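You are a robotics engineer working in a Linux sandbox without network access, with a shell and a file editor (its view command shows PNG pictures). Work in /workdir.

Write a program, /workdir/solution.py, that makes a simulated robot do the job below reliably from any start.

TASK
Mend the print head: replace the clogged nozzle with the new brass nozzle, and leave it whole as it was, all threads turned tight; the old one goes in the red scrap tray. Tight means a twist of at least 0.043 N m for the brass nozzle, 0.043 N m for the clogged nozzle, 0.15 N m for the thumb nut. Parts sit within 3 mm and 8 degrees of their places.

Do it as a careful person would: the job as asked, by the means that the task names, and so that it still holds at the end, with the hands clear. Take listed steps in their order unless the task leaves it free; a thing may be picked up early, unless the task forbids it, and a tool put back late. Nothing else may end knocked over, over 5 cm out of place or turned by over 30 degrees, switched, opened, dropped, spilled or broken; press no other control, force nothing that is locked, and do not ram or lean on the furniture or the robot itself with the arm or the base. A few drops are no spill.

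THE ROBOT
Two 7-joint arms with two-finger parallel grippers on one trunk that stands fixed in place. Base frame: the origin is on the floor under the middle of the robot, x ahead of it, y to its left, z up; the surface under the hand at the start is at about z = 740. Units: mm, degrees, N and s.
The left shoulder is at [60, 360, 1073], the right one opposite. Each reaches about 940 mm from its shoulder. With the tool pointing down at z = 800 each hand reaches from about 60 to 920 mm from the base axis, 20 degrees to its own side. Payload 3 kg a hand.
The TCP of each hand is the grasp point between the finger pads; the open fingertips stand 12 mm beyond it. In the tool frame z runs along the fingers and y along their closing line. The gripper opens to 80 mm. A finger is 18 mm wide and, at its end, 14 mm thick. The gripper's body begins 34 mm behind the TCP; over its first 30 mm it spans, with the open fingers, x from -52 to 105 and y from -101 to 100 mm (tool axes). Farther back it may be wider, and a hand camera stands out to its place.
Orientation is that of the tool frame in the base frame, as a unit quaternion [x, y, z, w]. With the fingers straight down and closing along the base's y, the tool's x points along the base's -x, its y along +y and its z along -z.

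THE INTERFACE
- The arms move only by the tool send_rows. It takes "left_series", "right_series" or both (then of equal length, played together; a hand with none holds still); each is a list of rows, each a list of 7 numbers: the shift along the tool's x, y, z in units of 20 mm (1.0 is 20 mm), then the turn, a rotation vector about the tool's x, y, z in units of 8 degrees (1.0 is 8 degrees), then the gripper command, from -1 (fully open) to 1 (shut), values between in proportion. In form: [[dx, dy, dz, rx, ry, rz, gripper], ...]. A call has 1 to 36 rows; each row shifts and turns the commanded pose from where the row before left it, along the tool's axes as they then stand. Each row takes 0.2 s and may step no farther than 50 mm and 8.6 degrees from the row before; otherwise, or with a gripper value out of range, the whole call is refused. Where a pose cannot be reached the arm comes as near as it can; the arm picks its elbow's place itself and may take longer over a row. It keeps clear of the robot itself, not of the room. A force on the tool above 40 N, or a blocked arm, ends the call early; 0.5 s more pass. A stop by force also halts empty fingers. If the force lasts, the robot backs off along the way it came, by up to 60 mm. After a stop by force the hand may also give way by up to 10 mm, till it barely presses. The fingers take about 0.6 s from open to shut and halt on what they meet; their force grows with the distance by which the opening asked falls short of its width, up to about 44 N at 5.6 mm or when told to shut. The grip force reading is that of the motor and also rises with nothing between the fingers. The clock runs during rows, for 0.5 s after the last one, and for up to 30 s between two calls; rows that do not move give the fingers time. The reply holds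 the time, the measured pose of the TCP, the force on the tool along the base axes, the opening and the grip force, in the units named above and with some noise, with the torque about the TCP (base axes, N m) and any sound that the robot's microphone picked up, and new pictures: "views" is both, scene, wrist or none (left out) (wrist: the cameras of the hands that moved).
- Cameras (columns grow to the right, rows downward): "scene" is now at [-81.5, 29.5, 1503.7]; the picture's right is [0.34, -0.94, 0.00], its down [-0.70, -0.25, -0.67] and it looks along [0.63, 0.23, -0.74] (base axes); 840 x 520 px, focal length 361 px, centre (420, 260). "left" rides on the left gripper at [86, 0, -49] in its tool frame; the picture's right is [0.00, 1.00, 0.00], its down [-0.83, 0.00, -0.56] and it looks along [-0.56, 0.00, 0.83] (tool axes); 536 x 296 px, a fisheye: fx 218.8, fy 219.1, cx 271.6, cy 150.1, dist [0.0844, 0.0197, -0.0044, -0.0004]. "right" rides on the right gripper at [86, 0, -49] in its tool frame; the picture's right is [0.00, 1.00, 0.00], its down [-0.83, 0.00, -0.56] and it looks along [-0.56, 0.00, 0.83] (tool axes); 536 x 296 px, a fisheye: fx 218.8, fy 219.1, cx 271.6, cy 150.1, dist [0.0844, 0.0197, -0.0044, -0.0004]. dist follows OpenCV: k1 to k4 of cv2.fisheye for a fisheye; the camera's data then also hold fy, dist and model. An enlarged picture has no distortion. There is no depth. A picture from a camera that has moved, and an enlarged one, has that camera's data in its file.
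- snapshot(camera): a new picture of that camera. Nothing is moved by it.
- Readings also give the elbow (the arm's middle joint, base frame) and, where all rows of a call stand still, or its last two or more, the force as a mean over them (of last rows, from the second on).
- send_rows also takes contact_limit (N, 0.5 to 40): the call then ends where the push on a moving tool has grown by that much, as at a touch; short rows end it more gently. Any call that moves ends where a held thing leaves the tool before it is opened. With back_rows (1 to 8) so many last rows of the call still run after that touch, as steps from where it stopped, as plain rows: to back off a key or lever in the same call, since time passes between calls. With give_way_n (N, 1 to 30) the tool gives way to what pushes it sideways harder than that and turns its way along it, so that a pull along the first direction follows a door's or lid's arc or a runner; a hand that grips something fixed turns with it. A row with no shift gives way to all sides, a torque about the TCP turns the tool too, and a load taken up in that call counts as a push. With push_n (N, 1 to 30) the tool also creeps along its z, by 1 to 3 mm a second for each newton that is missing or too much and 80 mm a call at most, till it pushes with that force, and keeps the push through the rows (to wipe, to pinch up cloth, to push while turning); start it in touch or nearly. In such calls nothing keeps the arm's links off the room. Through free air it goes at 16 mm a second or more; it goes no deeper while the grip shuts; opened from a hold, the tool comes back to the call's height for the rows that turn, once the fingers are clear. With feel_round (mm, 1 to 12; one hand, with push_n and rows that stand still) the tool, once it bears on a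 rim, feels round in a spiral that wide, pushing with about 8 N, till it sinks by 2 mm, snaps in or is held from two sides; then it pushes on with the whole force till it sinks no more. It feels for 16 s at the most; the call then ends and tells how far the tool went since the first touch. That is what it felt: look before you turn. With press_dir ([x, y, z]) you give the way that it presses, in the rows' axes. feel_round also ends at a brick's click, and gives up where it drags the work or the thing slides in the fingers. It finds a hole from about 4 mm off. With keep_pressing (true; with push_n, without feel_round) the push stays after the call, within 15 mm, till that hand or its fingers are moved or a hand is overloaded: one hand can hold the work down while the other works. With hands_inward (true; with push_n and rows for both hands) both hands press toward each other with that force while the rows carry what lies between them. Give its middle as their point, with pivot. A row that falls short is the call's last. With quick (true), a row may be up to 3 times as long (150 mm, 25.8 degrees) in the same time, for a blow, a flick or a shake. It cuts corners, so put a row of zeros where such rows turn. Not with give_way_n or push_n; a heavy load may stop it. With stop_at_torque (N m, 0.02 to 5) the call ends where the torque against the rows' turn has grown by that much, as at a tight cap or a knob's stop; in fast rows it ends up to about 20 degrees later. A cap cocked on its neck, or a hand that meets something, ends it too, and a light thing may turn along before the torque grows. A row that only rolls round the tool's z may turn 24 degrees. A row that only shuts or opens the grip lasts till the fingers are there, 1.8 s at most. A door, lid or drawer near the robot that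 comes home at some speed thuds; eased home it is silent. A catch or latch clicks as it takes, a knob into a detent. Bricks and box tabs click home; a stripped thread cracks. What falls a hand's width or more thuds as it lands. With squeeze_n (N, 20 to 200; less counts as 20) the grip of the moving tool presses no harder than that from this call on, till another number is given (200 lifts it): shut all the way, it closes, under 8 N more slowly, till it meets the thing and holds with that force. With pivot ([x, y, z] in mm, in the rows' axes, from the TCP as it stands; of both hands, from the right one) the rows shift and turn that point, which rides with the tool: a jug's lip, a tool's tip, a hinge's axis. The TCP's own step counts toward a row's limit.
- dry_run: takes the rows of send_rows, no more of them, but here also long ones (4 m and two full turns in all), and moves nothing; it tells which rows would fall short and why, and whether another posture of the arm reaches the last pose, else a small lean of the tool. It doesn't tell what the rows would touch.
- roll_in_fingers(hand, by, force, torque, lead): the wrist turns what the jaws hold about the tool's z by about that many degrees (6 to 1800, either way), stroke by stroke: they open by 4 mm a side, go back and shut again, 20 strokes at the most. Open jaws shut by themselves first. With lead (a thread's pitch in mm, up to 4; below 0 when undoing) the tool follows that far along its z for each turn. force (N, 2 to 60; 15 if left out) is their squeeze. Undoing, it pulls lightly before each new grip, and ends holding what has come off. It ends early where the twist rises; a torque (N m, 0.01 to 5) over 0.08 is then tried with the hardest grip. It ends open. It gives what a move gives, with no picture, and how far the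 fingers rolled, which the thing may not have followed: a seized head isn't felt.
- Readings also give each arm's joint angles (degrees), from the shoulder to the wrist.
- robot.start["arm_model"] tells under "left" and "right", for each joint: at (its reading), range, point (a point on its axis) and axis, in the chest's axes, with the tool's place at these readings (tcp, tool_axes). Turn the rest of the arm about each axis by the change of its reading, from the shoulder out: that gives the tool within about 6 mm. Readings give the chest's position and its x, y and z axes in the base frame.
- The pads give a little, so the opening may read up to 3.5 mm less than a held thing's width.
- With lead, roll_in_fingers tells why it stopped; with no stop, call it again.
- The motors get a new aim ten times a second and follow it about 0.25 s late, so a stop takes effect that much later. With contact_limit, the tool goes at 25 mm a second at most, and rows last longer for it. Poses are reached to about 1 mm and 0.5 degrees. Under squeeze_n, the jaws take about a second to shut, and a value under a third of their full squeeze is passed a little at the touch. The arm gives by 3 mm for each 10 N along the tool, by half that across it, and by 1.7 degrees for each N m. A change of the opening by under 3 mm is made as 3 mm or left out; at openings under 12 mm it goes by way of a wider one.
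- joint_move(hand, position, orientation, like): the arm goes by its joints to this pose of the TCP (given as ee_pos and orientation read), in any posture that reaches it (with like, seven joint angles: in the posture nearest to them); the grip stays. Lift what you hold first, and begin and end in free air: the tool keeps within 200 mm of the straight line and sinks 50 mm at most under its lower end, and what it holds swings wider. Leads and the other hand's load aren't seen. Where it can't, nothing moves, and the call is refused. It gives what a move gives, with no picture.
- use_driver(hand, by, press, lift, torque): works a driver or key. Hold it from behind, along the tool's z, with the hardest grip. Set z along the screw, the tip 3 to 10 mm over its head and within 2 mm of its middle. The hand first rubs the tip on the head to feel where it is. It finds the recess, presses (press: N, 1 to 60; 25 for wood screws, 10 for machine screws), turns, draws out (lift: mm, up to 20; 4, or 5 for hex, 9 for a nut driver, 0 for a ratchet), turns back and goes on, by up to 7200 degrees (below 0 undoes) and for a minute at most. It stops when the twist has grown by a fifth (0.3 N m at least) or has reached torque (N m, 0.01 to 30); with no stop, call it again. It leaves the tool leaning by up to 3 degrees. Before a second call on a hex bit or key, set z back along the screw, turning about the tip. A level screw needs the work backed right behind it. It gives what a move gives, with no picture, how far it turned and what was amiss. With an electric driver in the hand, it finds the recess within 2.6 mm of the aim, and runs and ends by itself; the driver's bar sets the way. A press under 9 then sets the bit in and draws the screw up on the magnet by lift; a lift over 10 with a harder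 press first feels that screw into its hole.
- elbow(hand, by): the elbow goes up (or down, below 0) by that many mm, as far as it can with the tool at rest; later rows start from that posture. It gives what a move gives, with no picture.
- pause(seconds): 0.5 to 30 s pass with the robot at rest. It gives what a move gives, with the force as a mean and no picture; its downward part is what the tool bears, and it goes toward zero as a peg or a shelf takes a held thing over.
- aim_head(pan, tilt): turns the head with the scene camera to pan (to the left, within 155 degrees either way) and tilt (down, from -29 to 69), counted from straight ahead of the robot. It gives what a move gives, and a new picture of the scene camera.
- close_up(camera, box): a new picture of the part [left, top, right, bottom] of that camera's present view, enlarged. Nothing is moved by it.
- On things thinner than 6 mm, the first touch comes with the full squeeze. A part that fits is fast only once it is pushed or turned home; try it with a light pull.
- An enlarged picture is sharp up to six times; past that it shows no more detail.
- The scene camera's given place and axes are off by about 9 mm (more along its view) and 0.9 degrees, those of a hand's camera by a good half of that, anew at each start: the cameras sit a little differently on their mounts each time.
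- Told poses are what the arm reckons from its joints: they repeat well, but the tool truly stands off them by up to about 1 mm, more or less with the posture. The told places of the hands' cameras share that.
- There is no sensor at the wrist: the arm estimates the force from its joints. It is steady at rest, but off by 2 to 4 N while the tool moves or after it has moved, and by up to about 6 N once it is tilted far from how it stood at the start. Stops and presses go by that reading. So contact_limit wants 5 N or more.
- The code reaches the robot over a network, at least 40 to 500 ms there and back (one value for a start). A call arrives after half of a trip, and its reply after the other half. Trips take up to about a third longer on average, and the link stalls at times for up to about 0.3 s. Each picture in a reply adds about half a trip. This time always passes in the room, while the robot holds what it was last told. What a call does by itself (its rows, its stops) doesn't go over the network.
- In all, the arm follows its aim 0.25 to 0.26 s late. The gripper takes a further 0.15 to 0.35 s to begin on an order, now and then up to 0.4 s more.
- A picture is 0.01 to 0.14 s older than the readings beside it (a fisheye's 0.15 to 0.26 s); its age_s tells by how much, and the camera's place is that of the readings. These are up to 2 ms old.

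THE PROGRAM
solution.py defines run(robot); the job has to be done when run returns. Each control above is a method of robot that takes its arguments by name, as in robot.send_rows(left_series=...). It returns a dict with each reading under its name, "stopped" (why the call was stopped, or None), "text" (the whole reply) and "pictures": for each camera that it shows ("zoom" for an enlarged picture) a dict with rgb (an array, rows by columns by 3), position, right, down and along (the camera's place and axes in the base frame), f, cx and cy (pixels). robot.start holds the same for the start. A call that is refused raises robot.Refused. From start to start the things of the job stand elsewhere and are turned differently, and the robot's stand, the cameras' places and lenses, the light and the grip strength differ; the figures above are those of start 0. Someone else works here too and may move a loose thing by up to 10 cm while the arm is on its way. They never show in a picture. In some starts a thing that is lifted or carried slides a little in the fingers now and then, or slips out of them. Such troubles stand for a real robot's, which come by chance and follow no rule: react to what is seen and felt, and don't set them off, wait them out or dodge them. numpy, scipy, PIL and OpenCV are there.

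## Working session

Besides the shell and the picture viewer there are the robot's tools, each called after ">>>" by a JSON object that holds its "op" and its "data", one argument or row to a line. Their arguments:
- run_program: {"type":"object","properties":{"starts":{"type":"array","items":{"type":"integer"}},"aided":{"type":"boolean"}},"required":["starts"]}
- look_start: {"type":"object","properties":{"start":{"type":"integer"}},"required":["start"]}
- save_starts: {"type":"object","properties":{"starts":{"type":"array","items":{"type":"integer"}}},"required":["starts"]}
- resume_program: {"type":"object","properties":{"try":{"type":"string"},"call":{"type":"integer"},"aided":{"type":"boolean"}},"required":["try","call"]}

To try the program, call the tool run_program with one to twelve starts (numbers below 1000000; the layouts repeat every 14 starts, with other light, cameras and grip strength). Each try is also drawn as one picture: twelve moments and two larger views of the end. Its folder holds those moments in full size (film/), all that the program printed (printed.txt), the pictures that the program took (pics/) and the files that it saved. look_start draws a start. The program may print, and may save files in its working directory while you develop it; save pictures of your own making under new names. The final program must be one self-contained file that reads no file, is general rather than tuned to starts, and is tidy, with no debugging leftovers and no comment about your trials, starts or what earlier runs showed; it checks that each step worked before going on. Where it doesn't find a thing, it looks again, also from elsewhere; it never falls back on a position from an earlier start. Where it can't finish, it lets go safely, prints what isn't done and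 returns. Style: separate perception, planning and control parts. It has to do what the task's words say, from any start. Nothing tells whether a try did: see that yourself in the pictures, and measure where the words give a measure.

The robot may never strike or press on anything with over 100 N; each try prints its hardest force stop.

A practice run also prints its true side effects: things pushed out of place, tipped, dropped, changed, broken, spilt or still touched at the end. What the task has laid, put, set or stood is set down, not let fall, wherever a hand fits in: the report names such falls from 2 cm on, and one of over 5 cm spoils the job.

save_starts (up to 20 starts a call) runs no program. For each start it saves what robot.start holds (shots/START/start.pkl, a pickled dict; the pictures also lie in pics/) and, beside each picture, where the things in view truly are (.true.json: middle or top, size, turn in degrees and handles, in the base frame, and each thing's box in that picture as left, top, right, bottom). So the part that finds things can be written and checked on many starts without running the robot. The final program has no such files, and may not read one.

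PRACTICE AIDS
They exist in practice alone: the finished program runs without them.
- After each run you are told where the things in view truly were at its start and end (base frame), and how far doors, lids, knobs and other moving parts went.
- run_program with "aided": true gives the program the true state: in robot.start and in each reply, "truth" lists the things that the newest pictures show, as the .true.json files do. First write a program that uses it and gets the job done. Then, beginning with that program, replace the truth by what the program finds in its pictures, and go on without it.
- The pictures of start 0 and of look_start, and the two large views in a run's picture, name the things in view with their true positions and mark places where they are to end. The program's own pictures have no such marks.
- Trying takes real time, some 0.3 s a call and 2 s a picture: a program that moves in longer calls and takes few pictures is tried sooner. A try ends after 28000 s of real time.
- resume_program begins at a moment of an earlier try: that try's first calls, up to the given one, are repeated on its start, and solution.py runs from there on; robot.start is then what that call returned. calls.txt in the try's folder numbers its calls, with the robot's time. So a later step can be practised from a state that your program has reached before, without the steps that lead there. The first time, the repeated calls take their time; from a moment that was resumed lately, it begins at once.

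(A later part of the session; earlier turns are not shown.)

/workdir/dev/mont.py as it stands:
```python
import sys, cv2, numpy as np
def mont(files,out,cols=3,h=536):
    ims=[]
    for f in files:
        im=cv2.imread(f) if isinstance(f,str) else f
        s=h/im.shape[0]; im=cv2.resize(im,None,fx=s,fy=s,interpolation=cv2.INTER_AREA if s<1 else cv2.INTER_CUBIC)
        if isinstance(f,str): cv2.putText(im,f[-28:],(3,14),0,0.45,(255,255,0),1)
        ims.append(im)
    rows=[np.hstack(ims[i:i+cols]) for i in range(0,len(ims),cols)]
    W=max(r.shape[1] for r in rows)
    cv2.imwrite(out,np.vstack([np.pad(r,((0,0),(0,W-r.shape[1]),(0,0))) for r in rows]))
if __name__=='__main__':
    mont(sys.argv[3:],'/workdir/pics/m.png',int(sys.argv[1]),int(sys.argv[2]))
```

```bash
cd /workdir && cat src/c_plan.py; cat dev/lib.py; cat dev/plan_test.py
```

```text
# ======================================================================================================================
# PLANNING: what the arms can reach, what they must keep clear of, and which poses to choose
# ======================================================================================================================

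HOVER = 32.0


def pointing(position, camera_side, lean=0.0):
    """A tool pose: fingers down and the camera toward an azimuth, then the fingers swung that way by lean."""
    return shift(*position) @ turn(z=camera_side) @ turn(x=180) @ turn(y=lean)


def between(first, last, share):
    position = (1 - share) * at(first) + share * at(last)
    return put_at(first @ turn(*share * turn_of(inv(first) @ last)), position)


class Chain:
    """The kinematics of one arm. Joint angles come in rows of seven."""
    SEEDS = np.array([(20, 35, 0, 95, j5, 55, j7) for j5 in (0, -100, 100) for j7 in (-150, -45, 60)], float)

    def __init__(self, start, side):
        model, chest, tool = start["arm_model"][side], np.eye(4), np.eye(4)
        chest[:3] = np.c_[np.transpose(start["chest axes"]), start["chest position"]]
        tool[:3] = np.c_[Rotation.from_matrix(np.transpose(model["tool_axes"])).as_matrix(), model["tcp"]]
        self.zero, (self.low, self.high) = np.array(model["at"]), np.transpose(model["range"])
        self.points, self.axes = moved(chest, model["point"]), np.array(model["axis"]) @ chest[:3, :3].T
        self.tool, self.shoulder = chest @ tool, self.points[0]

    def forward(self, joints):
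        """The tool's poses, and a point and the direction of each joint's axis."""
        poses, points, axes = np.tile(np.eye(4), (len(joints), 1, 1)), [], []
        for point, axis, angles in zip(self.points, self.axes, (joints - self.zero).T):
            points.append(poses[:, :3] @ np.r_[point, 1])
            axes.append(poses[:, :3, :3] @ axis)
            step = np.tile(np.eye(4), (len(joints), 1, 1))
            step[:, :3, :3] = Rotation.from_rotvec(angles[:, None] * axis, degrees=True).as_matrix()
            step[:, :3, 3] = point - step[:, :3, :3] @ point
            poses = poses @ step
        return poses @ self.tool, np.stack(points, axis=1), np.stack(axes, axis=1)

    def solve(self, goals, joints, steps=36):
        """Joint angles for each goal from the given ones, with the elbow up; and which goals they reach."""
        goals, joints = np.array(goals), np.array(joints, float)
        for step in range(steps):
            poses, points, axes = self.forward(joints)
            twist = Rotation.from_matrix(goals[:, :3, :3] @ poses[:, :3, :3].transpose(0, 2, 1)).as_rotvec()
            errors = np.c_[goals[:, :3, 3] - poses[:, :3, 3], 200 * twist]
            slopes = np.concatenate([np.cross(axes, poses[:, None, :3, 3] - points), 200 * axes], axis=2)
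            back = slopes @ inv(slopes.transpose(0, 2, 1) @ slopes + 100 * np.eye(6))
            pull = -joints * (0.05, 0, 0.3, 0, 0.03, 0, 0) * (step < steps - 8)
            pull -= np.einsum("nij,nkj,nk->ni", back, slopes, pull)
            change = np.degrees(np.einsum("nij,nj->ni", back, errors)) + pull
            change *= np.minimum(1, 20 / np.abs(change).max(axis=1, keepdims=True).clip(1e-9))
            joints = np.clip(joints + change, self.low + 8, self.high - 8)
        return joints, (np.linalg.norm(errors, axis=1) < 1) & (joints[:, 3] > 42)

    def strain(self, joints):
        """How near to its limits, to full stretch and to a straight wrist each posture is."""
        limits = ((2 * joints - self.low - self.high) / (self.high - self.low)) ** 8
        stretch, straight = np.maximum(65 - joints[:, 3], 0) / 15, np.maximum(30 - joints[:, 5], 0) / 12
        return limits.sum(axis=1) + (joints[:, 2] / 40) ** 2 + stretch ** 2 + straight ** 2 + (joints[:, 4] / 160) ** 2

    def postures(self, goals, present):
        """The best joint angles for each goal, and their cost, which is infinite where none reach it."""
        seeds = np.vstack([present, self.SEEDS])
        joints, reached = self.solve(np.repeat(goals, len(seeds), axis=0), np.tile(seeds, (len(goals), 1)))
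        costs = np.where(reached, self.strain(joints) + np.abs(joints - present).max(axis=1) / 200, np.inf)
        best = np.arange(len(goals)) * len(seeds) + costs.reshape(len(goals), -1).argmin(axis=1)
        return joints[best], costs[best]

    def links(self, joints):
        """Balls (x, y, z, radius) round the wrist and the forearm in each posture."""
        points = self.forward(joints)[1]
        forearm = [points[:, 4] + share * (points[:, 3] - points[:, 4]) for share in (0, 0.25, 0.5, 0.75, 1)]
        return np.pad(np.stack(forearm, axis=1), ((0, 0), (0, 0), (0, 1)), constant_values=80)


def balls_on(xs, ys, zs, spacing, radius):
    """Balls (x, y, z, radius) on the faces of a box."""
    spans = [np.linspace(*span, 2 + int(abs(span[1] - span[0]) / spacing)) for span in (xs, ys, zs)]
    points = box(*spans)
    points = points[np.any((points == points.min(axis=0)) | (points == points.max(axis=0)), axis=1)]
    return np.c_[points, np.full(len(points), radius)]


HAND_BALLS = np.vstack([balls_on((-22, 22), (-101, 101), (-34, -50), 9, 6), balls_on((-32, 32), (-101, 101), (-50, -105), 12, 6),
                        balls_on((-53, -28), (-18, 18), (-50, -88), 9, 6), balls_on((28, 108), (-15, 15), (-46, -80), 10, 6),
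                        [(x, y, z, 58) for z in (-130, -170, -210, -250) for x, y in ((0, 0), (25, 25), (25, -25))]])


def tool_balls(opening):
    """Balls on the hand, in the tool's frame; their radii are the margins to keep."""
    levels = (((0, 14), (-6, FINGERTIP)), ((7, 20), (-18, -6)), ((12, 28), (-34, -18)))
    return np.vstack([HAND_BALLS, *(balls_on((-9, 9), side * (opening / 2 + np.array(ys)), zs, 7, 2)
                                    for side in (-1, 1) for ys, zs in levels)])


def carried(pose, balls):
    return np.c_[moved(pose, balls[:, :3]), balls[:, 3]]


class Room:
    """What is known of the table and the things on it."""

    def __init__(self, table):
        self.table = table
        self.places = {}            # the pose of each thing that is not in a hand and not lost
        self.overview = self.wood = None

    def seat(self, kind):
        return self.places[HEAD] @ kind.seat

    def is_on_head(self, kind):
        return kind in self.places and length(moved(inv(self.seat(kind)), moved(self.places[kind], kind.middle))[:2]) < 10 \
            and self.places[kind][2, 3] > self.table + 60

    def floor_at(self, point):
        """The height of what a thing rests on at a point: the table, or the tray's floor."""
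        return self.table + TRAY_FLOOR * self.is_in_tray(point)

    def is_in_tray(self, point):
        return TRAY in self.places and bool(np.all(np.abs(moved(inv(self.places[TRAY]), point)[:2]) < (56, 41)))

    def solids(self, without=()):
        return [(pose @ frame, np.array(spans, float)) for kind, pose in self.places.items() if kind not in without
                for frame, *spans in kind.solids]

    def pieces(self, without=()):
        return [moved(pose, box(*spans)) for pose, spans in self.solids(without)]

    def clearance(self, balls, without=()):
        """The least gap between balls and things; below zero where they overlap, or where one sinks into the table."""
        gap = np.inf if np.min(balls[:, 2] - balls[:, 3]) > self.table - 3 else -1.0
        for pose, spans in self.solids(without):
            outside = np.abs(moved(inv(pose), balls[:, :3]) - spans.mean(axis=1)) - np.ptp(spans, axis=1) / 2
            gap = min(gap, np.min(np.linalg.norm(np.maximum(outside, 0), axis=1) - balls[:, 3]))
        return gap

    def is_bare(self, points):
        pixels = self.overview.project(points)
        return np.mean(self.overview.shows(pixels) & (sample(self.wood, pixels) > 0)) > 0.97

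    def free_spots(self, radius, without=()):
        """(cost, point) for places on the table with room for a thing, cheap ones near the front of the print head."""
        spots = []
        for x, y in itertools.product(range(-340, 341, 20), range(-160, 221, 20)):
            point = moved(self.places[HEAD], (x, y, 0))
            if self.is_in_tray(point) or not self.is_bare(point + np.vstack([disc(radius + 28, 0), disc(radius / 2, 0)])):
                continue
            gap = self.clearance(np.array([(*point + 8 * UP, 0)]), without) - radius
            if gap > 30:
                spots.append((np.hypot(x, y - 60) / 100 + max(0, 60 - gap) / 20 + (y < 0), point))
        return sorted(spots, key=lambda spot: spot[0])


@dataclass
class Option:
    """A tool pose to go down to from straight above."""
    cost: float
    pose: np.ndarray
    opening: float
    rise: float = HOVER
    joints: np.ndarray = None
    target: np.ndarray = None       # where the held thing is to be

    @property
    def hover(self):
        return shift(z=self.rise) @ self.pose


def choose(room, chain, present, options, without=(), batch=24):
    """The cheapest option that the arm reaches with the hand clear of things all the way down, or None."""
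    def clear_ones():
        for option in sorted(options, key=lambda option: option.cost):
            balls = tool_balls(option.opening)
            if length(moved(option.pose, (0, 0, -207)) - chain.shoulder) < 830 and all(
                    room.clearance(carried(shift(z=rise) @ option.pose, balls), without) > 0
                    for rise in (0, option.rise, option.rise / 2)):
                yield option

    candidates = clear_ones()
    for _ in range(8):
        group = list(itertools.islice(candidates, batch))
        if not group:
            break
        joints, costs = chain.postures([option.pose for option in group], present)
        upper, reached = chain.solve([option.hover for option in group], joints, steps=10)
        clear = [room.clearance(links) > 0 for links in chain.links(joints)]
        costs = np.where(reached & clear, costs + [option.cost for option in group], np.inf)
        best = costs.argmin()
        if np.isfinite(costs[best]):
            return replace(group[best], cost=costs[best], joints=upper[best])
    return None


def route(room, chain, start, present, goal, joints, balls):
    """Tool poses that lead from start to goal clear of things: up, across by the joints, and down. Or None."""
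    def gap(pose):
        return room.clearance(carried(pose, balls))

    allowed = min(0, gap(start), gap(goal)) - 0.5
    for height, back in ((-np.inf, 0), *itertools.product((170, 215, 300), (0,)), (215, 120), (320, 150)):
        ends = [put_at(pose, np.r_[at(pose)[:2] - back * heading(azimuth(at(pose) - chain.shoulder))[:2],
                                   max(pose[2, 3], room.table + height)]) for pose in (start, goal)]
        (first, last), reached = chain.solve(ends, [present, joints], steps=8)
        if not reached.all() and height > 0:
            continue
        shares = np.linspace(0, 1, 2 + int(max(np.abs(last - first).max() / 5, length(at(ends[1]) - at(ends[0])) / 22)))
        postures = first + shares[:, None] * (last - first)
        poses = chain.forward(postures)[0]
        across = [pose @ between(inv(poses[0]) @ ends[0], inv(poses[-1]) @ ends[1], share) for pose, share in zip(poses, shares)]
        climbs = [shift(z=end[2, 3] - pose[2, 3]) @ pose for pose, end in zip((start, goal), ends)]
        legs = [between(a, b, share) for a, b in ((start, climbs[0]), (climbs[0], ends[0]), (ends[1], climbs[1]), (climbs[1], goal))
                for share in np.linspace(0, 1, 2 + int(length(at(a) - at(b)) / 15))]
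        lowest = min(start[2, 3], goal[2, 3], room.table + 70) - 3
        if (all(gap(pose) > allowed for pose in legs) and all(gap(pose) > allowed + 4 * (2 < k < len(across) - 3) and pose[2, 3] > lowest
                                                            for k, pose in enumerate(across))
                and all(room.clearance(links) > -10 for links in chain.links(postures))):
            return [climbs[0], *across, climbs[1], goal]
    return None


def stands(pose):
    return angle_between(pose[:3, 2], UP) < 25


def lies(pose):
    return abs(angle_between(pose[:3, 2], UP) - 90) < 35


def above_floor(room, pose):
    """The tool pose, raised if its fingertips would touch what is under them."""
    lowest = moved(pose, box((-9, 9), (0,), (FINGERTIP,)))[:, 2].min()
    return shift(z=max(0.0, room.floor_at(at(pose)) + 0.4 - lowest)) @ pose


def top_grips(room, kind, pose, leans=(0,)):
    """Grips on a thing that stands, across its axis; on the duct, across its length too."""
    sides = azimuth(pose[:3, 0]) + np.array((0, 180) if kind is DUCT else range(0, 360, 45 if kind is NUT else 15))
    pad = moved(pose, (0, 0, kind.grip - 7)) if stands(pose) else moved(pose, kind.middle)
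    return [Option(abs(lean) / 10, above_floor(room, pointing(pad, side, lean) @ shift(z=-7)), 2 * kind.radius + 14)
            for side in sides for lean in leans]


def side_grips(room, kind, pose, skews, leans):
    """Grips on a thing that lies. With no skew, the jaws close across it and the camera is on the side of its top."""
    options, size = [], np.ptp(kind.corners[:, 2])
    for skew, lean in itertools.product(skews, leans):
        slant = abs((skew + 90) % 180 - 90)
        lengthwise = slant > 60
        pad = moved(pose, (0, 0, size / 2) if lengthwise else kind.middle)
        width = 2 * kind.radius + (size - 2 * kind.radius) * min(1.0, slant / 60)
        cost = abs(lean + 10) / 15 + (2 + (90 - slant) / 10 if lengthwise else slant / 10)
        grip = above_floor(room, pointing(pad, azimuth(pose[:3, 2]) + skew, lean) @ shift(z=-4))
        options += [Option(cost + extra, grip, width + play) for play, extra in ((14, 0), (7, 1))]
    return options


def any_grips(room, kind, pose):
    leans = (0, 10, -10, 20, -20, 30, 40)
    return side_grips(room, kind, pose, range(0, 360, 10), leans) if lies(pose) else top_grips(room, kind, pose, leans)


def mounting_grips(room, kind, pose):
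    """Grips from which the thing can go straight onto its seat."""
    if lies(pose):
        return side_grips(room, kind, pose, (0,), (-10, -5, 0, -17, -24)) if kind is not DUCT else []
    return top_grips(room, kind, pose) if stands(pose) else []


def seatings(room, kind, held):
    """Tool poses that bring a held thing to its seat, or to the start of its thread."""
    seat = room.seat(kind) @ shift(z=kind.thread)
    return [Option(0, seat @ turn(z=spin) @ inv(held), 2 * kind.radius + 10, kind.entry - kind.thread + 12,
                   target=seat @ turn(z=spin)) for spin in ((0,) if kind is DUCT else range(0, 360, 10))]


def resting(room, kind, pose, spot):
    """The pose moved so that the thing's middle is over the spot and its lowest point on what is under it."""
    pose = shift(*spot - moved(pose, kind.middle)) @ pose
    return shift(z=room.floor_at(spot) - moved(pose, kind.corners)[:, 2].min()) @ pose


def placings(room, kind, held, attitudes, spots, opening):
    """Tool poses that set a held thing down at one of the (cost, spot)s, in one of the (cost, attitude)s at any yaw."""
    options = []
    for (cost, spot), (extra, attitude), yaw in itertools.product(spots, attitudes, range(0, 360, 30)):
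        target = resting(room, kind, turn(z=yaw) @ attitude, spot)
        options.append(Option(cost + extra, target @ inv(held), opening, target=target))
    return options


def lookouts(room, point, camera_side, height):
    """Tool poses from which the hand's camera sees a point of the table, from about the given side."""
    toward = heading(azimuth(at(room.places[HEAD]) - point)) * 0
    return [Option(abs(swing) / 20 + back / 50 + lift / 40 + abs(lean) / 20,
                   pointing(point + (height + lift) * UP + 50 * heading(camera_side + swing) + toward
                            - back * heading(azimuth(point)), camera_side + swing, lean), 80, 0)
            for swing in (0, 20, -20) for back in (0, 60, 120, 200) for lift in (0, 90) for lean in (0,)]
import pickle,sys,glob,json,os
sys.path.insert(0,'/workdir/dev')
from mont import mont
for _f in sorted(glob.glob('/workdir/src/[a-c]*.py')): exec(compile(open(_f).read(),_f,'exec'))
np.set_printoptions(precision=2,suppress=True,linewidth=180)
def mkpose(p,q):
    T=np.eye(4); T[:3,:3]=Rotation.from_quat(q).as_matrix(); T[:3,3]=p; return T
def draw(sights,values,img=None,k=1):
    out={}
    for s in sights:
        im=out.setdefault(id(s.view),cv2.resize(((s.view.rgb[...,::-1]/255.)**0.7*255).astype('uint8'),None,fx=k,fy=k,interpolation=cv2.INTER_CUBIC))
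        p,n,c=outline(s.view,s.shape,s.seen(values),s.hidden)
        if len(p)==0: continue
        px=s.view.pixels(moved(s.seen(values),p)); o,st=edge_offsets(s.view,px,n,c,3)
        for q,oo,ss in zip(px,o,st):
            cv2.circle(im,tuple(np.round(((q+.5)*k-.5)*8).astype(int)),6,(0,255,0) if abs(oo)<1.6 and ss>0.07 else (255,0,255),-1,cv2.LINE_AA,3)
    return list(out.values())
STARTS=[0,1,2,3,4,5,7,8,9,10,11,12]
def data(s): return pickle.load(open(f'/workdir/runs/013_start{s}/data.pkl','rb'))
def outline_x(view,shapes,seen,hidden):
    """outline of shapes[0], with the same points on each of the other shapes"""
    src=open('/workdir/src/b_percep.py').read()
    global _ox
    if '_ox' not in globals():
        s=src[src.index('def outline('):src.index('def edge_offsets')]
        s=s.replace('def outline(view, shape,','def _ox(view, shape, K,').replace('np.zeros((0, 8))','np.zeros((0,3*K+5))').replace('moved(seen, piece)','moved(seen,piece[:,:3])').replace('moved(seen, points)','moved(seen,points[:,:3])').replace('[3, 5]','[3*K,3*K+2]')
        exec(s,globals())
    merged=[Patch(ps[0].colour,[np.hstack(pc) for pc in zip(*[p.pieces for p in ps])],ps[0].facing) for ps in zip(*shapes)]
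    p,n,c=_ox(view,merged,len(shapes),seen,hidden)
    return p.reshape(len(p),len(shapes),3).transpose(1,0,2),n,c
def bundle(P,keys,groups,reach=4,sig=1.0):
    """groups: list of dict(m=values, sp=spreads, sights=fn(P,m)->list of Sight). One Gauss-Newton step on shape and poses."""
    K=len(keys); A=np.eye(K)/sig**2; b=np.zeros(K); keep=[]; tot=[]
    Ps=[P]+[{**P,k:P[k]+0.02} for k in keys]
    for g in groups:
        m=g['m']; sp=np.array(g['sp'],float); fr=np.flatnonzero(sp)
        SS=g['sights'](P,m); shp=[g['shapes'](p) for p in Ps]; Js=[];Jm=[];r=[];w=[]
        for i,s in enumerate(SS):
            p,n,c=outline_x(s.view,[x[i] for x in shp],s.seen(m),s.hidden)
            if p.shape[1]<5: continue
            f=lambda pts,mm: np.sum(s.view.pixels(moved(s.seen(mm),pts))*n,1)
            o,st=edge_offsets(s.view,s.view.pixels(moved(s.seen(m),p[0])),n,c,reach); b0=f(p[0],m)
            Js.append(np.array([f(x,m)-b0 for x in p[1:]]).T/0.02); Jm.append(np.array([f(p[0],m+0.02*np.eye(len(m))[k])-b0 for k in fr]).T/0.02)
            r.append(-o); w.append(np.clip((st-.04)/.12,0,1)/(1+(o/(reach/3))**2)**2/4)
        Js,Jm,r,w=map(np.concatenate,(Js,Jm,r,w)); tot.append(np.abs(r))
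        Amm=Jm.T@(w[:,None]*Jm)+np.diag(sp[fr]**-2); Asm=Js.T@(w[:,None]*Jm); bm=Jm.T@(w*r)+m[fr]/sp[fr]**2
        A+=Js.T@(w[:,None]*Js)-Asm@np.linalg.solve(Amm,Asm.T); b+=Js.T@(w*r)-Asm@np.linalg.solve(Amm,bm); keep.append((Amm,Asm,bm,fr))
    ds=-np.linalg.solve(A,b)
    for g,(Amm,Asm,bm,fr) in zip(groups,keep): g['m'][fr]-=np.linalg.solve(Amm,bm+Asm.T@ds)
    return {**P,**{k:P[k]+d for k,d in zip(keys,ds)}},np.median(np.concatenate(tot))
def fmt(P): return ' '.join(f'{k}={v:.2f}' for k,v in P.items())
def wire(view,pieces,T=np.eye(4),im=None,k=1,col=(0,255,0)):
    if im is None: im=cv2.resize(((view.rgb[...,::-1]/255.)**0.6*255).astype('uint8'),None,fx=k,fy=k,interpolation=cv2.INTER_CUBIC)
    for pc in pieces:
        px=np.round(((view.project(moved(T,pc))+.5)*k-.5)*8).astype(np.int32)
        if len(pc)==8:
            for i in range(8):
                for b in (1,2,4):
                    if not i&b: cv2.line(im,tuple(px[i]),tuple(px[i|b]),col,1,cv2.LINE_AA,3)
        else: cv2.polylines(im,[cv2.convexHull(px)],True,col,1,cv2.LINE_AA,3)
    return im
def raw_tool(c):
    Rc=np.array([c['right'],c['down'],c['along']]).T; a=np.array([-0.562,0,0.827]); a/=length(a)
    Rm=np.array([[0,1,0],np.cross(a,[0,1,0]),a]).T
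    T=np.eye(4); T[:3,:3]=Rc@Rm.T; T[:3,3]=c['position']-T[:3,:3]@[85.9,0,-48.2]; return T
def truth0(s):
    out={}
    for f in glob.glob(f'/workdir/shots/{s}/pics/*.true.json'):
        for t in json.load(open(f))['things']:
            if 'centre' in t or t['name'] not in out: out[t['name']]=t
    return out
exec(open('/workdir/dev/lib.py').read())
import time
P,M=pickle.load(open('/workdir/dev/M2.pkl','rb'))
TIP={0:38,1:78,2:-160,3:95,4:40,5:97,7:-84,8:-131,9:47,10:135,11:105,12:88}
def mkroom(s):
    d=data(s); room=Room(740); H=shift(d['H'][0],d['H'][1],740)@turn(z=d['face']+90); room.places[HEAD]=H
    v=View(d['over'],raw_tool(d['over']),80,M[s][:6]); room.overview=v; room.wood=wood_mask(v)
    for k in (LEAFLET,TRAY,HOLDER):
        room.places[k]=search(v,k,740,lambda p: length(p-at(H))<500,room.pieces() if k is not LEAFLET else ())[0][1]
    N=d['truth']['brass nozzle']['centre']; room.places[NEW_NOZZLE]=shift(N[0],N[1],740)@turn(z=TIP[s])@lying(6.5,18.5)
    st=pickle.load(open(f'/workdir/shots/{s}/start.pkl','rb'))
    return room,{x:Chain(st,x) for x in ('left','right')}
def desc(o):
    if o is None: return 'NONE'
    z=o.pose[:3,2]; x=o.pose[:3,0]; y=o.pose[:3,1]; side=azimuth(y)+90
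    return f"c{o.cost:.1f} {at(o.pose).round(0)} side {(side+180)%360-180:.0f} lean {np.degrees(np.arctan2(z@heading(side),-z[2])):.0f} w{o.opening:.0f} q{o.joints.round(0).astype(int)}"
if __name__=='__main__':
  for s in STARTS:
    t=time.time(); room,ch=mkroom(s); q0=np.array([3,-54,3,159,3,75,4.]); print('== start',s,'leaflet',at(room.places[LEAFLET]).round(0),azimuth(room.places[LEAFLET][:3,0]).__round__(),'holder',moved(inv(room.places[HEAD]),at(room.places[HOLDER])).round(0),'spots',len(room.free_spots(13)),len(room.free_spots(55)))
    for side,c in ch.items():
        o=choose(room,c,q0,top_grips(room,NUT,room.seat(NUT))); o2=choose(room,c,q0,top_grips(room,OLD_NOZZLE,room.seat(OLD_NOZZLE)))
        N=room.places[NEW_NOZZLE]; g=choose(room,c,q0,mounting_grips(room,NEW_NOZZLE,N),[NEW_NOZZLE]); a=choose(room,c,q0,any_grips(room,NEW_NOZZLE,N),[NEW_NOZZLE]) if g is None else None
        held=inv(pointing((0,0,13.8),0,-10))@lying(6.5,24.5); ins=choose(room,c,q0,seatings(room,NEW_NOZZLE,held))
        held=inv(pointing((0,0,35),0)); spots=[(np.hypot(x,y)/25,moved(room.places[TRAY],(x,y,0))) for x in (-24,0,24) for y in (-12,0,12)]
        tr=choose(room,c,q0,placings(room,OLD_NOZZLE,held,[(abs(45-l)/20,pointing((0,0,0),0,l)@held) for l in (45,30,15,0,-15,-30)],spots,20))
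        print(f'  {side[0]} nut',o and round(o.cost,1),'noz',o2 and round(o2.cost,1),'| pick',desc(g) if g else 'ANY '+desc(a),'\n        ins',desc(ins),'| tray',desc(tr))
```

View /workdir/start0/pics/000_scene.png

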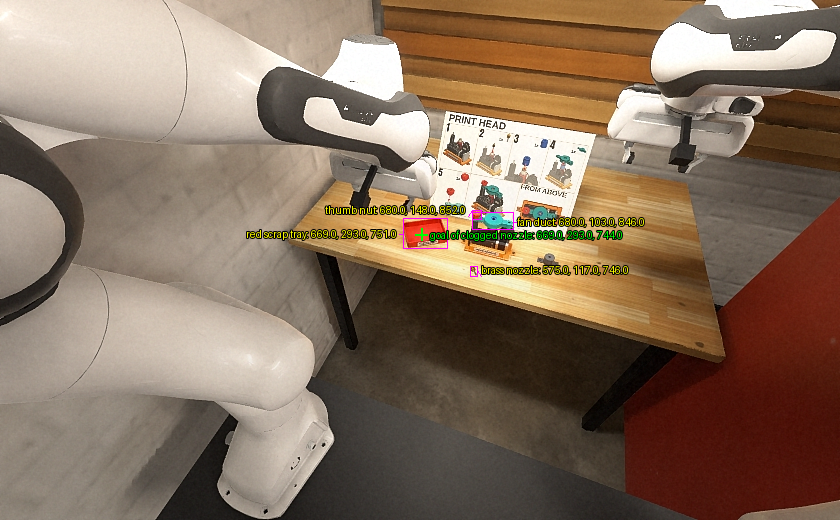

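```bash
cd /workdir && ls runs runs/013_start9 runs/011_start6 runs/009_start6 runs/010_start6; cat dev/base.py; cat dev/mont.py; cat solution.py | tail -60
```

```text
runs:
002_start6
003_start6
004_start6
005_start6
006_start6
007_start6
008_start9
009_start6
010_start6
011_start6
012_start6
013_start0
013_start1
013_start10
013_start11
013_start12
013_start2
013_start3
013_start4
013_start5
013_start7
013_start8
013_start9

runs/009_start6:
bore.pkl
bore.png
calls.txt
film
film.png
pics
printed.txt
solution.py

runs/010_start6:
bore.pkl
bore.png
calls.txt
film
film.png
ins0.pkl
ins0.png
ins1.pkl
ins1.png
ins2.pkl
ins2.png
ins3.pkl
ins3.png
pick0.pkl
pick0.png
pick1.pkl
pick1.png
pick2.pkl
pick2.png
pick3.pkl
pick3.png
pics
printed.txt
solution.py
tray0.pkl
tray0.png
tray1.pkl
tray1.png

runs/011_start6:
a1.pkl
a1.png
a2.pkl
a2.png
a3.pkl
a3.png
a4.pkl
a4.png
a5.pkl
a5.png
a6.pkl
a6.png
a7.pkl
a7.png
a8.pkl
a8.png
a9.pkl
a9.png
calls.txt
film
film.png
pics
printed.txt
solution.py

runs/013_start9:
b0.png
b0w.png
b1.png
b1w.png
calls.txt
data.pkl
duct0.png
duct1.png
duct2.png
duct3.png
film
film.png
fing20.png
fing80.png
over.png
over3.png
over_raw.png
pics
printed.txt
r0w.png
scene0.png
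scene1.png
scene2.png
scene4.png
solution.py
import numpy as np, pickle, time
from scipy.spatial.transform import Rotation as Rot
from PIL import Image
import cv2
np.set_printoptions(precision=2,suppress=True,linewidth=160)
def down(yaw):
    return Rot.from_euler('z',yaw,degrees=True)*Rot.from_quat([0,1,0,0])
class Arm:
    def __init__(s,robot,side):
        s.r=robot; s.side=side; s.last=robot.pause(seconds=0.5); w=s.last[side+'_gripper_width']
        s.g=1.0 if s.last[side+'_grip_force']>3 else float(np.clip(1-w/40,-1,1)); s.sync()
    def sync(s): s.cp=s.p; s.cR=s.R
    @property
    def p(s): return np.array(s.last[s.side+'_ee_pos'])
    @property
    def R(s): return Rot.from_quat(s.last[s.side+'_orientation'])
    @property
    def yaw(s):
        x=s.R.apply([-1,0,0]); return np.degrees(np.arctan2(x[1],x[0]))
    def rows(s,p,R,step=40,turn=8):
        p0=s.cp; R0=s.cR
        rv=(R0.inv()*R).as_rotvec()
        n=max(1,int(np.ceil(np.linalg.norm(p-p0)/step)),int(np.ceil(np.degrees(np.linalg.norm(rv))/turn)))
        out=[]
        for i in range(n):
            Ri=R0*Rot.from_rotvec(rv*i/n)
            out.append([*(Ri.inv().apply((p-p0)/n)/20),*(np.degrees(rv)/n/8),s.g])
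        return [[float(v) for v in r] for r in out]
    def send(s,rows,**k):
        s.last=s.r.send_rows(**{s.side+'_series':rows},**k); return s.last
    def go(s,p,R=None,step=40,turn=8,**k):
        p=np.array(p,float); R=s.cR if R is None else R
        rows=s.rows(p,R,step,turn)
        for i in range(0,len(rows),36):
            r=s.send(rows[i:i+36],**k)
            if r['stopped']: break
        s.cp,s.cR=p,R
        print('go',p,'->',s.p,'err',s.p-p,np.degrees((R.inv()*s.R).as_rotvec()),'F',r[s.side+'_contact_force'],'w',r[s.side+'_gripper_width'],'j7',r[s.side+'_joint angles'][6],'t',r['time'],(r['stopped'] or '')[:70])
        if 'heard' in r: print('   HEARD',r['heard'])
        if r['stopped'] or 'push_n' in k: s.sync()
        return r
    def spin(s,yaw,frm=None):
        d=yaw-(s.yaw if frm is None else frm); n=int(np.ceil(abs(d)/23))
        if n: s.send([[0,0,0,0,0,float(-d/n/8),s.g]]*n); s.cR=s.cR*Rot.from_euler('z',-d,degrees=True)
    def home7(s,j=0):
        d=j-s.last[s.side+'_joint angles'][6]; s.spin(-d,0)
    def roll(s,**k):
        r=s.r.roll_in_fingers(hand=s.side,**k); s.last=r; print('roll',k); show(r,s.side); s.sync()
        s.g=1.0 if r[s.side+'_grip_force']>3 else float(np.clip(1-r[s.side+'_gripper_width']/40,-1,1))
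        return r
    def grip(s,w,**k):
        s.g=1-w/40; r=s.send([[0,0,0,0,0,0,s.g]],**k)
        print('grip',w,r[s.side+'_gripper_width'],r[s.side+'_grip_force'],s.p,r[s.side+'_contact_force'],r['time']); return r
    def cam(s):
        return s.r.snapshot(camera=s.side)['pictures'][s.side]
    def shot(s,name,p=None,k=4):
        if not hasattr(s,'c0'): s.c0=s.cam()
        c=dict(s.c0); M=s.R.as_matrix()
        c.update(position=s.p+M@[86,0,-49],right=M@[0,1,0],down=M@[-.8263,0,-.5633],along=M@[-.5633,0,.8263])
        return zoom(s.r,s.side,c,s.p+M@[0,0,10] if p is None else p,k,name)
    def tr(s,*names):
        t=s.r.snapshot(camera=s.side)['truth']
        for x in t:
            if 'centre' in x and (not names or any(n in x['name'] for n in names)): print('   T',x['name'],x['centre'],'yaw',x['yaw'],'tilt',x['tilt'],x['foot_top_z'])
def proj(c,p):
    d=np.array(p,float)-c['position']; x,y,z=d@c['right'],d@c['down'],d@c['along']
    if c.get('model')=='fisheye':
        r=np.hypot(x,y); th=np.arctan2(r,z); k=c['dist']; t=th*(1+k[0]*th**2+k[1]*th**4+k[2]*th**6+k[3]*th**8)
        return np.array([c['cx']+c['f']*t*x/r,c['cy']+c['fy']*t*y/r])
    return np.array([c['cx']+c['f']*x/z,c['cy']+c['f']*y/z])
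def zoom(robot,camname,c,p,k=6,name=None):
    u,v=proj(c,p); H,W=c['rgb'].shape[:2]; w,h=W/k/2,H/k/2
    u=min(max(u,w),W-w); v=min(max(v,h),H-h)
    r=robot.close_up(camera=camname,box=[float(u-w),float(v-h),float(u+w),float(v+h)])
    z=r['pictures']['zoom']
    if name:
        Image.fromarray(z['rgb']).save(name+'.png'); pickle.dump(z,open(name+'.pkl','wb'))
    return z
def truth(r,name):
    for t in r.get('truth',[]):
        if t['name']==name and 'centre' in t: return t
def lookpose(campos,target,up=(0,0,1)):
    """tool pose that puts the hand camera at campos looking at target, picture's down = world up (hand above)"""
    al=np.array(target,float)-campos; al/=np.linalg.norm(al)
    dn=np.array(up,float); dn-=al*(dn@al); dn/=np.linalg.norm(dn)
    rt=np.cross(dn,al)
    Rc=Rot.from_matrix(np.c_[rt,dn,al]); Rm=Rot.from_matrix(np.c_[[0,1,0],[-.8263,0,-.5633],[-.5633,0,.8263]])
    R=Rc*Rm.inv()
    return np.array(campos)-R.apply([86,0,-49]),R
def show(r,side,keys=('text',)):
    t=r['text'].split('\n')
    other='left' if side=='right' else 'right'
    print('   | '+' | '.join(l.replace(side+'_','') for l in t if not l.startswith((other,'chest','head',side+'_elbow',side+'_joint',side+'_mean',side+' joints'))))
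import sys, cv2, numpy as np
def mont(files,out,cols=3,h=536):
    ims=[]
    for f in files:
        im=cv2.imread(f) if isinstance(f,str) else f
        s=h/im.shape[0]; im=cv2.resize(im,None,fx=s,fy=s,interpolation=cv2.INTER_AREA if s<1 else cv2.INTER_CUBIC)
        if isinstance(f,str): cv2.putText(im,f[-28:],(3,14),0,0.45,(255,255,0),1)
        ims.append(im)
    rows=[np.hstack(ims[i:i+cols]) for i in range(0,len(ims),cols)]
    W=max(r.shape[1] for r in rows)
    cv2.imwrite(out,np.vstack([np.pad(r,((0,0),(0,W-r.shape[1]),(0,0))) for r in rows]))
if __name__=='__main__':
    mont(sys.argv[3:],'/workdir/pics/m.png',int(sys.argv[1]),int(sys.argv[2]))
                mid=(k.lo+k.hi)/2; c=(((q-mid)/(k.hi-k.lo)*2)**6).sum()+(q[2]/60)**2
                if best is None or c<best[0]: best=(c,q)
    return None if best is None else best[1]
def jm(a,p,R,j7=None):
    k=Kin(a.r.start,a.side)
    q=solve(k,p,R,j7=j7); t0=a.last['time']
    try:
        r=a.r.joint_move(hand=a.side,position=[float(v) for v in p],orientation=[float(v) for v in R.as_quat()],like=[float(v) for v in q]); a.last=r
    except a.r.Refused as e:
        print('REFUSED',e,p,q)
        q0=np.array(a.last[a.side+'_joint angles']); rows=[]; cp,cR=a.cp,a.cR
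        for t in np.linspace(0,1,13)[1:]:
            pp,RR,_,_=k.fk(q0+(q-q0)*t)
            if t==1: pp,RR=np.array(p,float),R.as_matrix()
            rows+=a.rows(pp,Rot.from_matrix(RR)); a.cp,a.cR=pp,Rot.from_matrix(RR)
        d=a.r.dry_run(**{a.side+'_series':rows[:36]}); print(len(rows),{x:y for x,y in d.items() if x!='truth'})
        for i in range(0,len(rows),36): r=a.send(rows[i:i+36])
    a.cp=np.array(p,float); a.cR=R
    print('jm',a.cp,'->',a.p,np.degrees((R.inv()*a.R).as_rotvec()),'q',q.round(0),r[a.side+'_joint angles'],'dt',round(r['time']-t0,1),r['stopped'],'w',r[a.side+'_gripper_width'])
    return r
def T(robot,name):
    return truth(robot.start,name)
def run(robot):
    arms={s:Arm(robot,s) for s in ('left','right')}
    D=np.array(T(robot,'fan duct')['centre']); yw=np.radians(T(robot,'fan duct')['yaw']); u=-np.array([np.cos(yw),np.sin(yw),0]); H=D-3*u; H[2]=855
    face=np.degrees(yw)+90
    for s,a in arms.items():
        a.go([330,330 if s=='left' else -330,1100],down(0))
    out={}
    def keep(n,z): out[n]=z; Image.fromarray(z['rgb']).save(n+'.png')
    sc=robot.snapshot(camera='scene')['pictures']['scene']; keep('scene0',sc)
    d=H-sc['position']-[0,0,100]
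    r=robot.aim_head(pan=float(np.degrees(np.arctan2(d[1],d[0]))),tilt=float(np.degrees(np.arctan2(-d[2],np.hypot(d[0],d[1]))))); sc=r['pictures']['scene']; keep('scene1',sc)
    tr={t['name']:t for t in r['truth']+robot.start['truth'] if 'centre' in t}
    keep('scene2',zoom(robot,'scene',sc,H-[0,0,80],2))
    keep('scene4',zoom(robot,'scene',sc,H-[0,0,100],3.5))
    side='left' if H[1]>-20 else 'right'; a=arms[side]
    def mv(p,yaw):
        R=down(yaw); k=Kin(robot.start,side)
        if solve(k,p,R) is None: print('unreachable',p,yaw); return False
        jm(a,p,R); return True
    f=np.array([np.cos(np.radians(face)),np.sin(np.radians(face)),0])
    mv(H-f*60+[0,0,170],face); keep('over_raw',a.cam()); keep('over',a.shot(None,H-[0,0,60],1.5)); keep('over3',a.shot(None,H,3))
    keep('fing80',a.shot(None,a.p,2)); a.grip(20); keep('fing20',a.shot(None,a.p,3.5)); a.grip(80)
    for i,dy in enumerate((-90,0,90,180)):
        if mv(H+[0,0,55],face+dy): keep(f'duct{i}',a.shot(None,H,2.6)); out[f'duct{i}']['tool']=(a.p,a.R.as_quat())
    for name in ('brass nozzle','red scrap tray'):
        if name not in tr: print('no',name); continue
        N=np.array(tr[name]['centre'])
        side='left' if np.hypot(N[0]-60,N[1]-360)<np.hypot(N[0]-60,N[1]+360)+(60 if side=='left' else -60) else 'right'
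        if arms[side] is not a:
            jm(a,[330,330 if a.side=='left' else -330,1100],down(0)); a=arms[side]
        S=np.array([60,360 if side=='left' else -360,0]); v=N-S; v[2]=0; dist=np.linalg.norm(v); v/=dist
        P=N-v*max(0,dist-770); P[2]=900
        for i,dy in enumerate((0,100) if name[0]=='b' else (0,)):
            if mv(P,face+dy*(1 if side=='right' else -1)):
                keep(f'{name[0]}{i}w',a.shot(None,N,2))
                if name[0]=='b': keep(f'{name[0]}{i}',a.shot(None,N,5))
    out['truth']=tr; out['H']=H; out['face']=face
    pickle.dump(out,open('data.pkl','wb'))
```

```bash
cd /workdir && cat runs/010_start6/printed.txt | cut -c1-230 | head -60; sed -n '/^def run/,$p' runs/010_start6/solution.py; python dev/mont.py 2 420 runs/013_start9/over.png runs/013_start9/b0w.png runs/010_start6/ins0.png runs/010_start6/ins3.png
```

```text
True
go [679.8   1.3 924.2] -> [679.7   0.6 923.8] err [-0.1 -0.7 -0.4] [-0.04 -0.16 -0.  ] F [1.3, -0.5, 1.0] w 11.9 j7 -193.6 t 434.7 None
jm [680.   0. 930.] -> [680.   -0.4 929.6] [ 0.11  0.11 -0.11] q [27. 38.  4. 84. -3. 58. 32.] [28.0, 38.2, 2.7, 83.9, -2.0, 58.2, 31.1] dt 6.2 None w 11.9
REFUSED it found no way there; nothing moved [630, 145, 850] [  31.14   49.75    3.69   85.03 -102.66   -2.64  -83.9 ]
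36 {'stopped': None, 'text': 'every row is in reach', 'every row is in reach': '', 'pictures': {}}
jm [630. 145. 850.] -> [630.1 144.3 849.5] [ 0.08 -0.06 -0.09] q [  31.   50.    4.   85. -103.   -3.  -84.] [38.9, 50.5, -6.7, 82.6, -104.3, -7.8, -75.8] dt 8.6 None w 11.9
go [630. 145. 785.] -> [628.2 146.9 810.8] err [-1.8  1.9 25.8] [-1.14  0.03 -0.09] F [0.1, 0.9, 1.6] w 11.9 j7 -69.4 t 450.6 stopped in row 2 (right hand): the force on the tool passed its limit at 40 N (the readings are from aft
   | time: 450.6 | ee_pos: [628.2, 146.9, 810.8] | orientation: [0.869, 0.313, 0.363, -0.122] | contact_force: [0.1, 0.9, 1.6] | wrist_torque: [-0.07, -0.1, 0.14] | gripper_width: 11.9 | grip_force: 18.3 | stops so far: 1, the har
go [630. 145. 755.] -> [629.5 145.7 810.6] err [-0.5  0.7 55.6] [ 1.3  -0.18  0.19] F [-0.8, -0.5, 1.1] w 11.9 j7 -69.3 t 451.8 stopped in row 1 (right hand): the force on the tool changed by as much as was asked; the commanded po
   | time: 451.8 | ee_pos: [629.5, 145.7, 810.6] | orientation: [0.869, 0.316, 0.358, -0.132] | contact_force: [-0.8, -0.5, 1.1] | wrist_torque: [-0.04, -0.31, 0.07] | gripper_width: 11.9 | grip_force: 18.3 | stops so far: 1, the 
   T clogged nozzle [639.0, 153.0, 798.0] yaw -60.0 tilt 45 [779.0, 816.0]
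grip 24 23.8 0.1 [629.6 145.7 810.7] [0.2, -0.2, 0.7] 453.1
   T clogged nozzle [614.0, 100.0, 755.0] yaw 5.0 tilt 124 [737.0, 773.0]
go [630. 145. 900.] -> [629.8 144.9 899.7] err [-0.2 -0.1 -0.3] [-0.04  0.02  0.1 ] F [-0.3, -0.1, 0.4] w 23.8 j7 -107.7 t 454.8 None
   T clogged nozzle [614.0, 100.0, 755.0] yaw 5.0 tilt 124 [737.0, 773.0]
   T red scrap tray [637.0, 150.0, 751.0] yaw 29.0 tilt 0 [740.0, 762.0]
jm [ 608. -116.  850.] -> [ 608.2 -115.6  849.9] [ 0.16  0.03 -0.03] q [ 25.  26.  -0. 121. -16.  27.  60.] [26.4, 25.6, -1.9, 121.1, -14.5, 27.3, 59.4] dt 5.0 None w 23.8
go [ 606.93 -115.14  767.9 ] -> [ 607.1 -115.7  768. ] err [ 0.17 -0.56  0.1 ] [ 0.16  0.03 -0.03] F [0.0, 0.4, 1.2] w 23.8 j7 61.9 t 461.4 None
go [ 606.93 -115.14  747.9 ] -> [ 606.5 -115.2  754.2] err [-0.43 -0.06  6.3 ] [ 0.15  0.03 -0.14] F [1.5, -1.2, 1.9] w 23.8 j7 62.3 t 465.2 stopped in row 16 (right hand): the force on the tool changed by as much as was asked; th
   | time: 465.2 | ee_pos: [606.5, -115.2, 754.2] | orientation: [0.189, 0.978, -0.018, 0.085] | contact_force: [1.5, -1.2, 1.9] | wrist_torque: [0.23, 0.13, 0.03] | gripper_width: 23.8 | grip_force: 0.1 | stops so far: 1, the har
go [ 606.5 -115.2  754.9] -> [ 606.6 -115.   755.3] err [0.1 0.2 0.4] [0. 0. 0.] F [1.0, -1.2, 0.1] w 23.8 j7 62.3 t 466.0 None
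grip 0 11.6 45.6 [ 606.6 -115.   755.3] [1.0, -1.2, 0.1] 467.4
   T brass nozzle [614.0, -119.0, 747.0] yaw 67.0 tilt 90 [740.0, 754.0]
[-6.34  0.   10.05]
go [ 606.6 -115.   905.3] -> [ 606.9 -115.5  905. ] err [ 0.3 -0.5 -0.3] [ 0.11 -0.02 -0.01] F [2.2, -0.3, -0.3] w 11.3 j7 57.3 t 469.3 None
   T brass nozzle [614.0, -119.0, 897.0] yaw 67.0 tilt 90 [890.0, 904.0]
jm [620.   0. 920.] -> [620.    0.  920.4] [ 0.06  0.07 -0.06] q [  41.   29.    3.  118. -117.   64.  -30.] [42.3, 29.3, 1.7, 117.7, -116.8, 63.1, -30.0] dt 5.4 None w 11.3
   T brass nozzle [628.0, -2.0, 912.0] yaw 174.0 tilt 0 [894.0, 931.0]
go [671.34   1.53 881.49] -> [671.2   1.4 881.3] err [-0.14 -0.13 -0.19] [ 0.06  0.07 -0.06] F [0.5, 2.2, 1.4] w 11.3 j7 -29.5 t 475.8 None
go [671.34   1.53 869.49] -> [670.9   1.9 869.7] err [-0.44  0.37  0.21] [-0.01  0.07  0.03] F [0.3, -0.1, 2.7] w 11.3 j7 -28.9 t 476.6 None
   T brass nozzle [679.0, -1.0, 861.0] yaw 174.0 tilt 0 [843.0, 880.0]
go [671.34   1.53 844.49] -> [671.7   1.8 851. ] err [0.36 0.27 6.51] [-0.01  0.07  0.03] F [1.4, 1.8, 4.7] w 11.3 j7 -27.8 t 480.0 stopped in row 12 (right hand): the force on the tool changed by as much as was asked; the command
   | time: 480.0 | ee_pos: [671.7, 1.8, 851.0] | orientation: [0.763, -0.067, 0.641, 0.056] | contact_force: [1.4, 1.8, 4.7] | wrist_torque: [-0.19, -0.15, -0.08] | gripper_width: 11.3 | grip_force: 45.1 | stops so far: 1, the har
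   T brass nozzle [680.0, 0.0, 843.0] yaw 174.0 tilt 0 [824.0, 861.0]
grip 26 26.4 0.1 [670.6   1.7 851.1] [1.4, 1.8, 3.5] 481.7
   T brass nozzle [680.0, 0.0, 841.0] yaw 174.0 tilt 0 [823.0, 860.0]
go [641.5    6.83 861.31] -> [641.    6.3 861.7] err [-0.5  -0.53  0.39] [0. 0. 0.] F [1.8, 1.7, 2.3] w 26.4 j7 -27.2 t 483.1 None
go [641.    6.3 921.7] -> [640.5   6.2 921.8] err [-0.5 -0.1  0.1] [ 0.07 -0.08 -0.09] F [1.0, 1.0, 1.3] w 26.4 j7 -31.8 t 484.1 None
   T brass nozzle [680.0, 0.0, 841.0] yaw 174.0 tilt 0 [823.0, 860.0]
jm [680.   0. 920.] -> [679.9   0.3 919.9] [-0.11  0.11  0.11] q [27. 39.  4. 84. -3. 57. 32.] [26.0, 38.9, 5.3, 84.3, -3.8, 57.0, 32.3] dt 3.6 None w 26.4
   T brass nozzle [680.0, 0.0, 841.0] yaw 174.0 tilt 0 [823.0, 860.0]
def run(robot):
    print('arm_model' in robot.start)
    a=Arm(robot,'right')
    a.go(a.p+[0,0,30])
    jm(a,[680,0,930],down(0)); a.shot('bore',[680,0,840],5)
    R=leaned(40,45)
    jm(a,[630,145,850],R)
    a.go([630,145,785]); a.shot('tray0',k=2)
    a.go([630,145,755],step=2,contact_limit=5); a.tr('clog')
    a.grip(24); a.shot('tray1',k=3); a.tr('clog')
    a.go([630,145,900]); a.tr('clog','tray')
    R=leaned(158,-10)
    jm(a,[608,-116,850],R); a.shot('pick0',[614,-118,746],4)
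    tip=np.array([np.cos(np.radians(158)),np.sin(np.radians(158)),0])
    P=np.array([614,-118,746.5])+tip*6.5-R.apply([0,0,6.5])
    a.go(P+[0,0,15]); a.go(P-[0,0,5],step=1,contact_limit=5); a.go(a.p+[0,0,0.7]); a.shot('pick1',k=5)
    a.grip(0,squeeze_n=200); a.shot('pick2',k=5); a.tr('brass')
    held=a.R.inv().apply(np.array([614,-118,746.5])-a.p); print(held)
    a.go(a.p+[0,0,150]); a.shot('pick3',k=5); a.tr('brass')
    R=leaned(-10,80)
    jm(a,[620,0,920],R); a.tr('brass')
    P=np.array([680,0,840+18.5])-R.apply(held)
    a.go(P+[0,0,15]); a.go(P+[0,0,3]); a.shot('ins0',k=4); a.tr('brass')
    a.go(P-[0,0,22],step=2,contact_limit=5); a.shot('ins1',k=4); a.tr('brass')
    a.grip(26); a.shot('ins2',k=4); a.tr('brass')
    a.go(a.p-R.apply([0,0,30])+[0,0,5]); a.go(a.p+[0,0,60]); a.tr('brass')
    jm(a,[680,0,920],down(0)); a.shot('ins3',[680,0,845],5); a.tr('brass')
```

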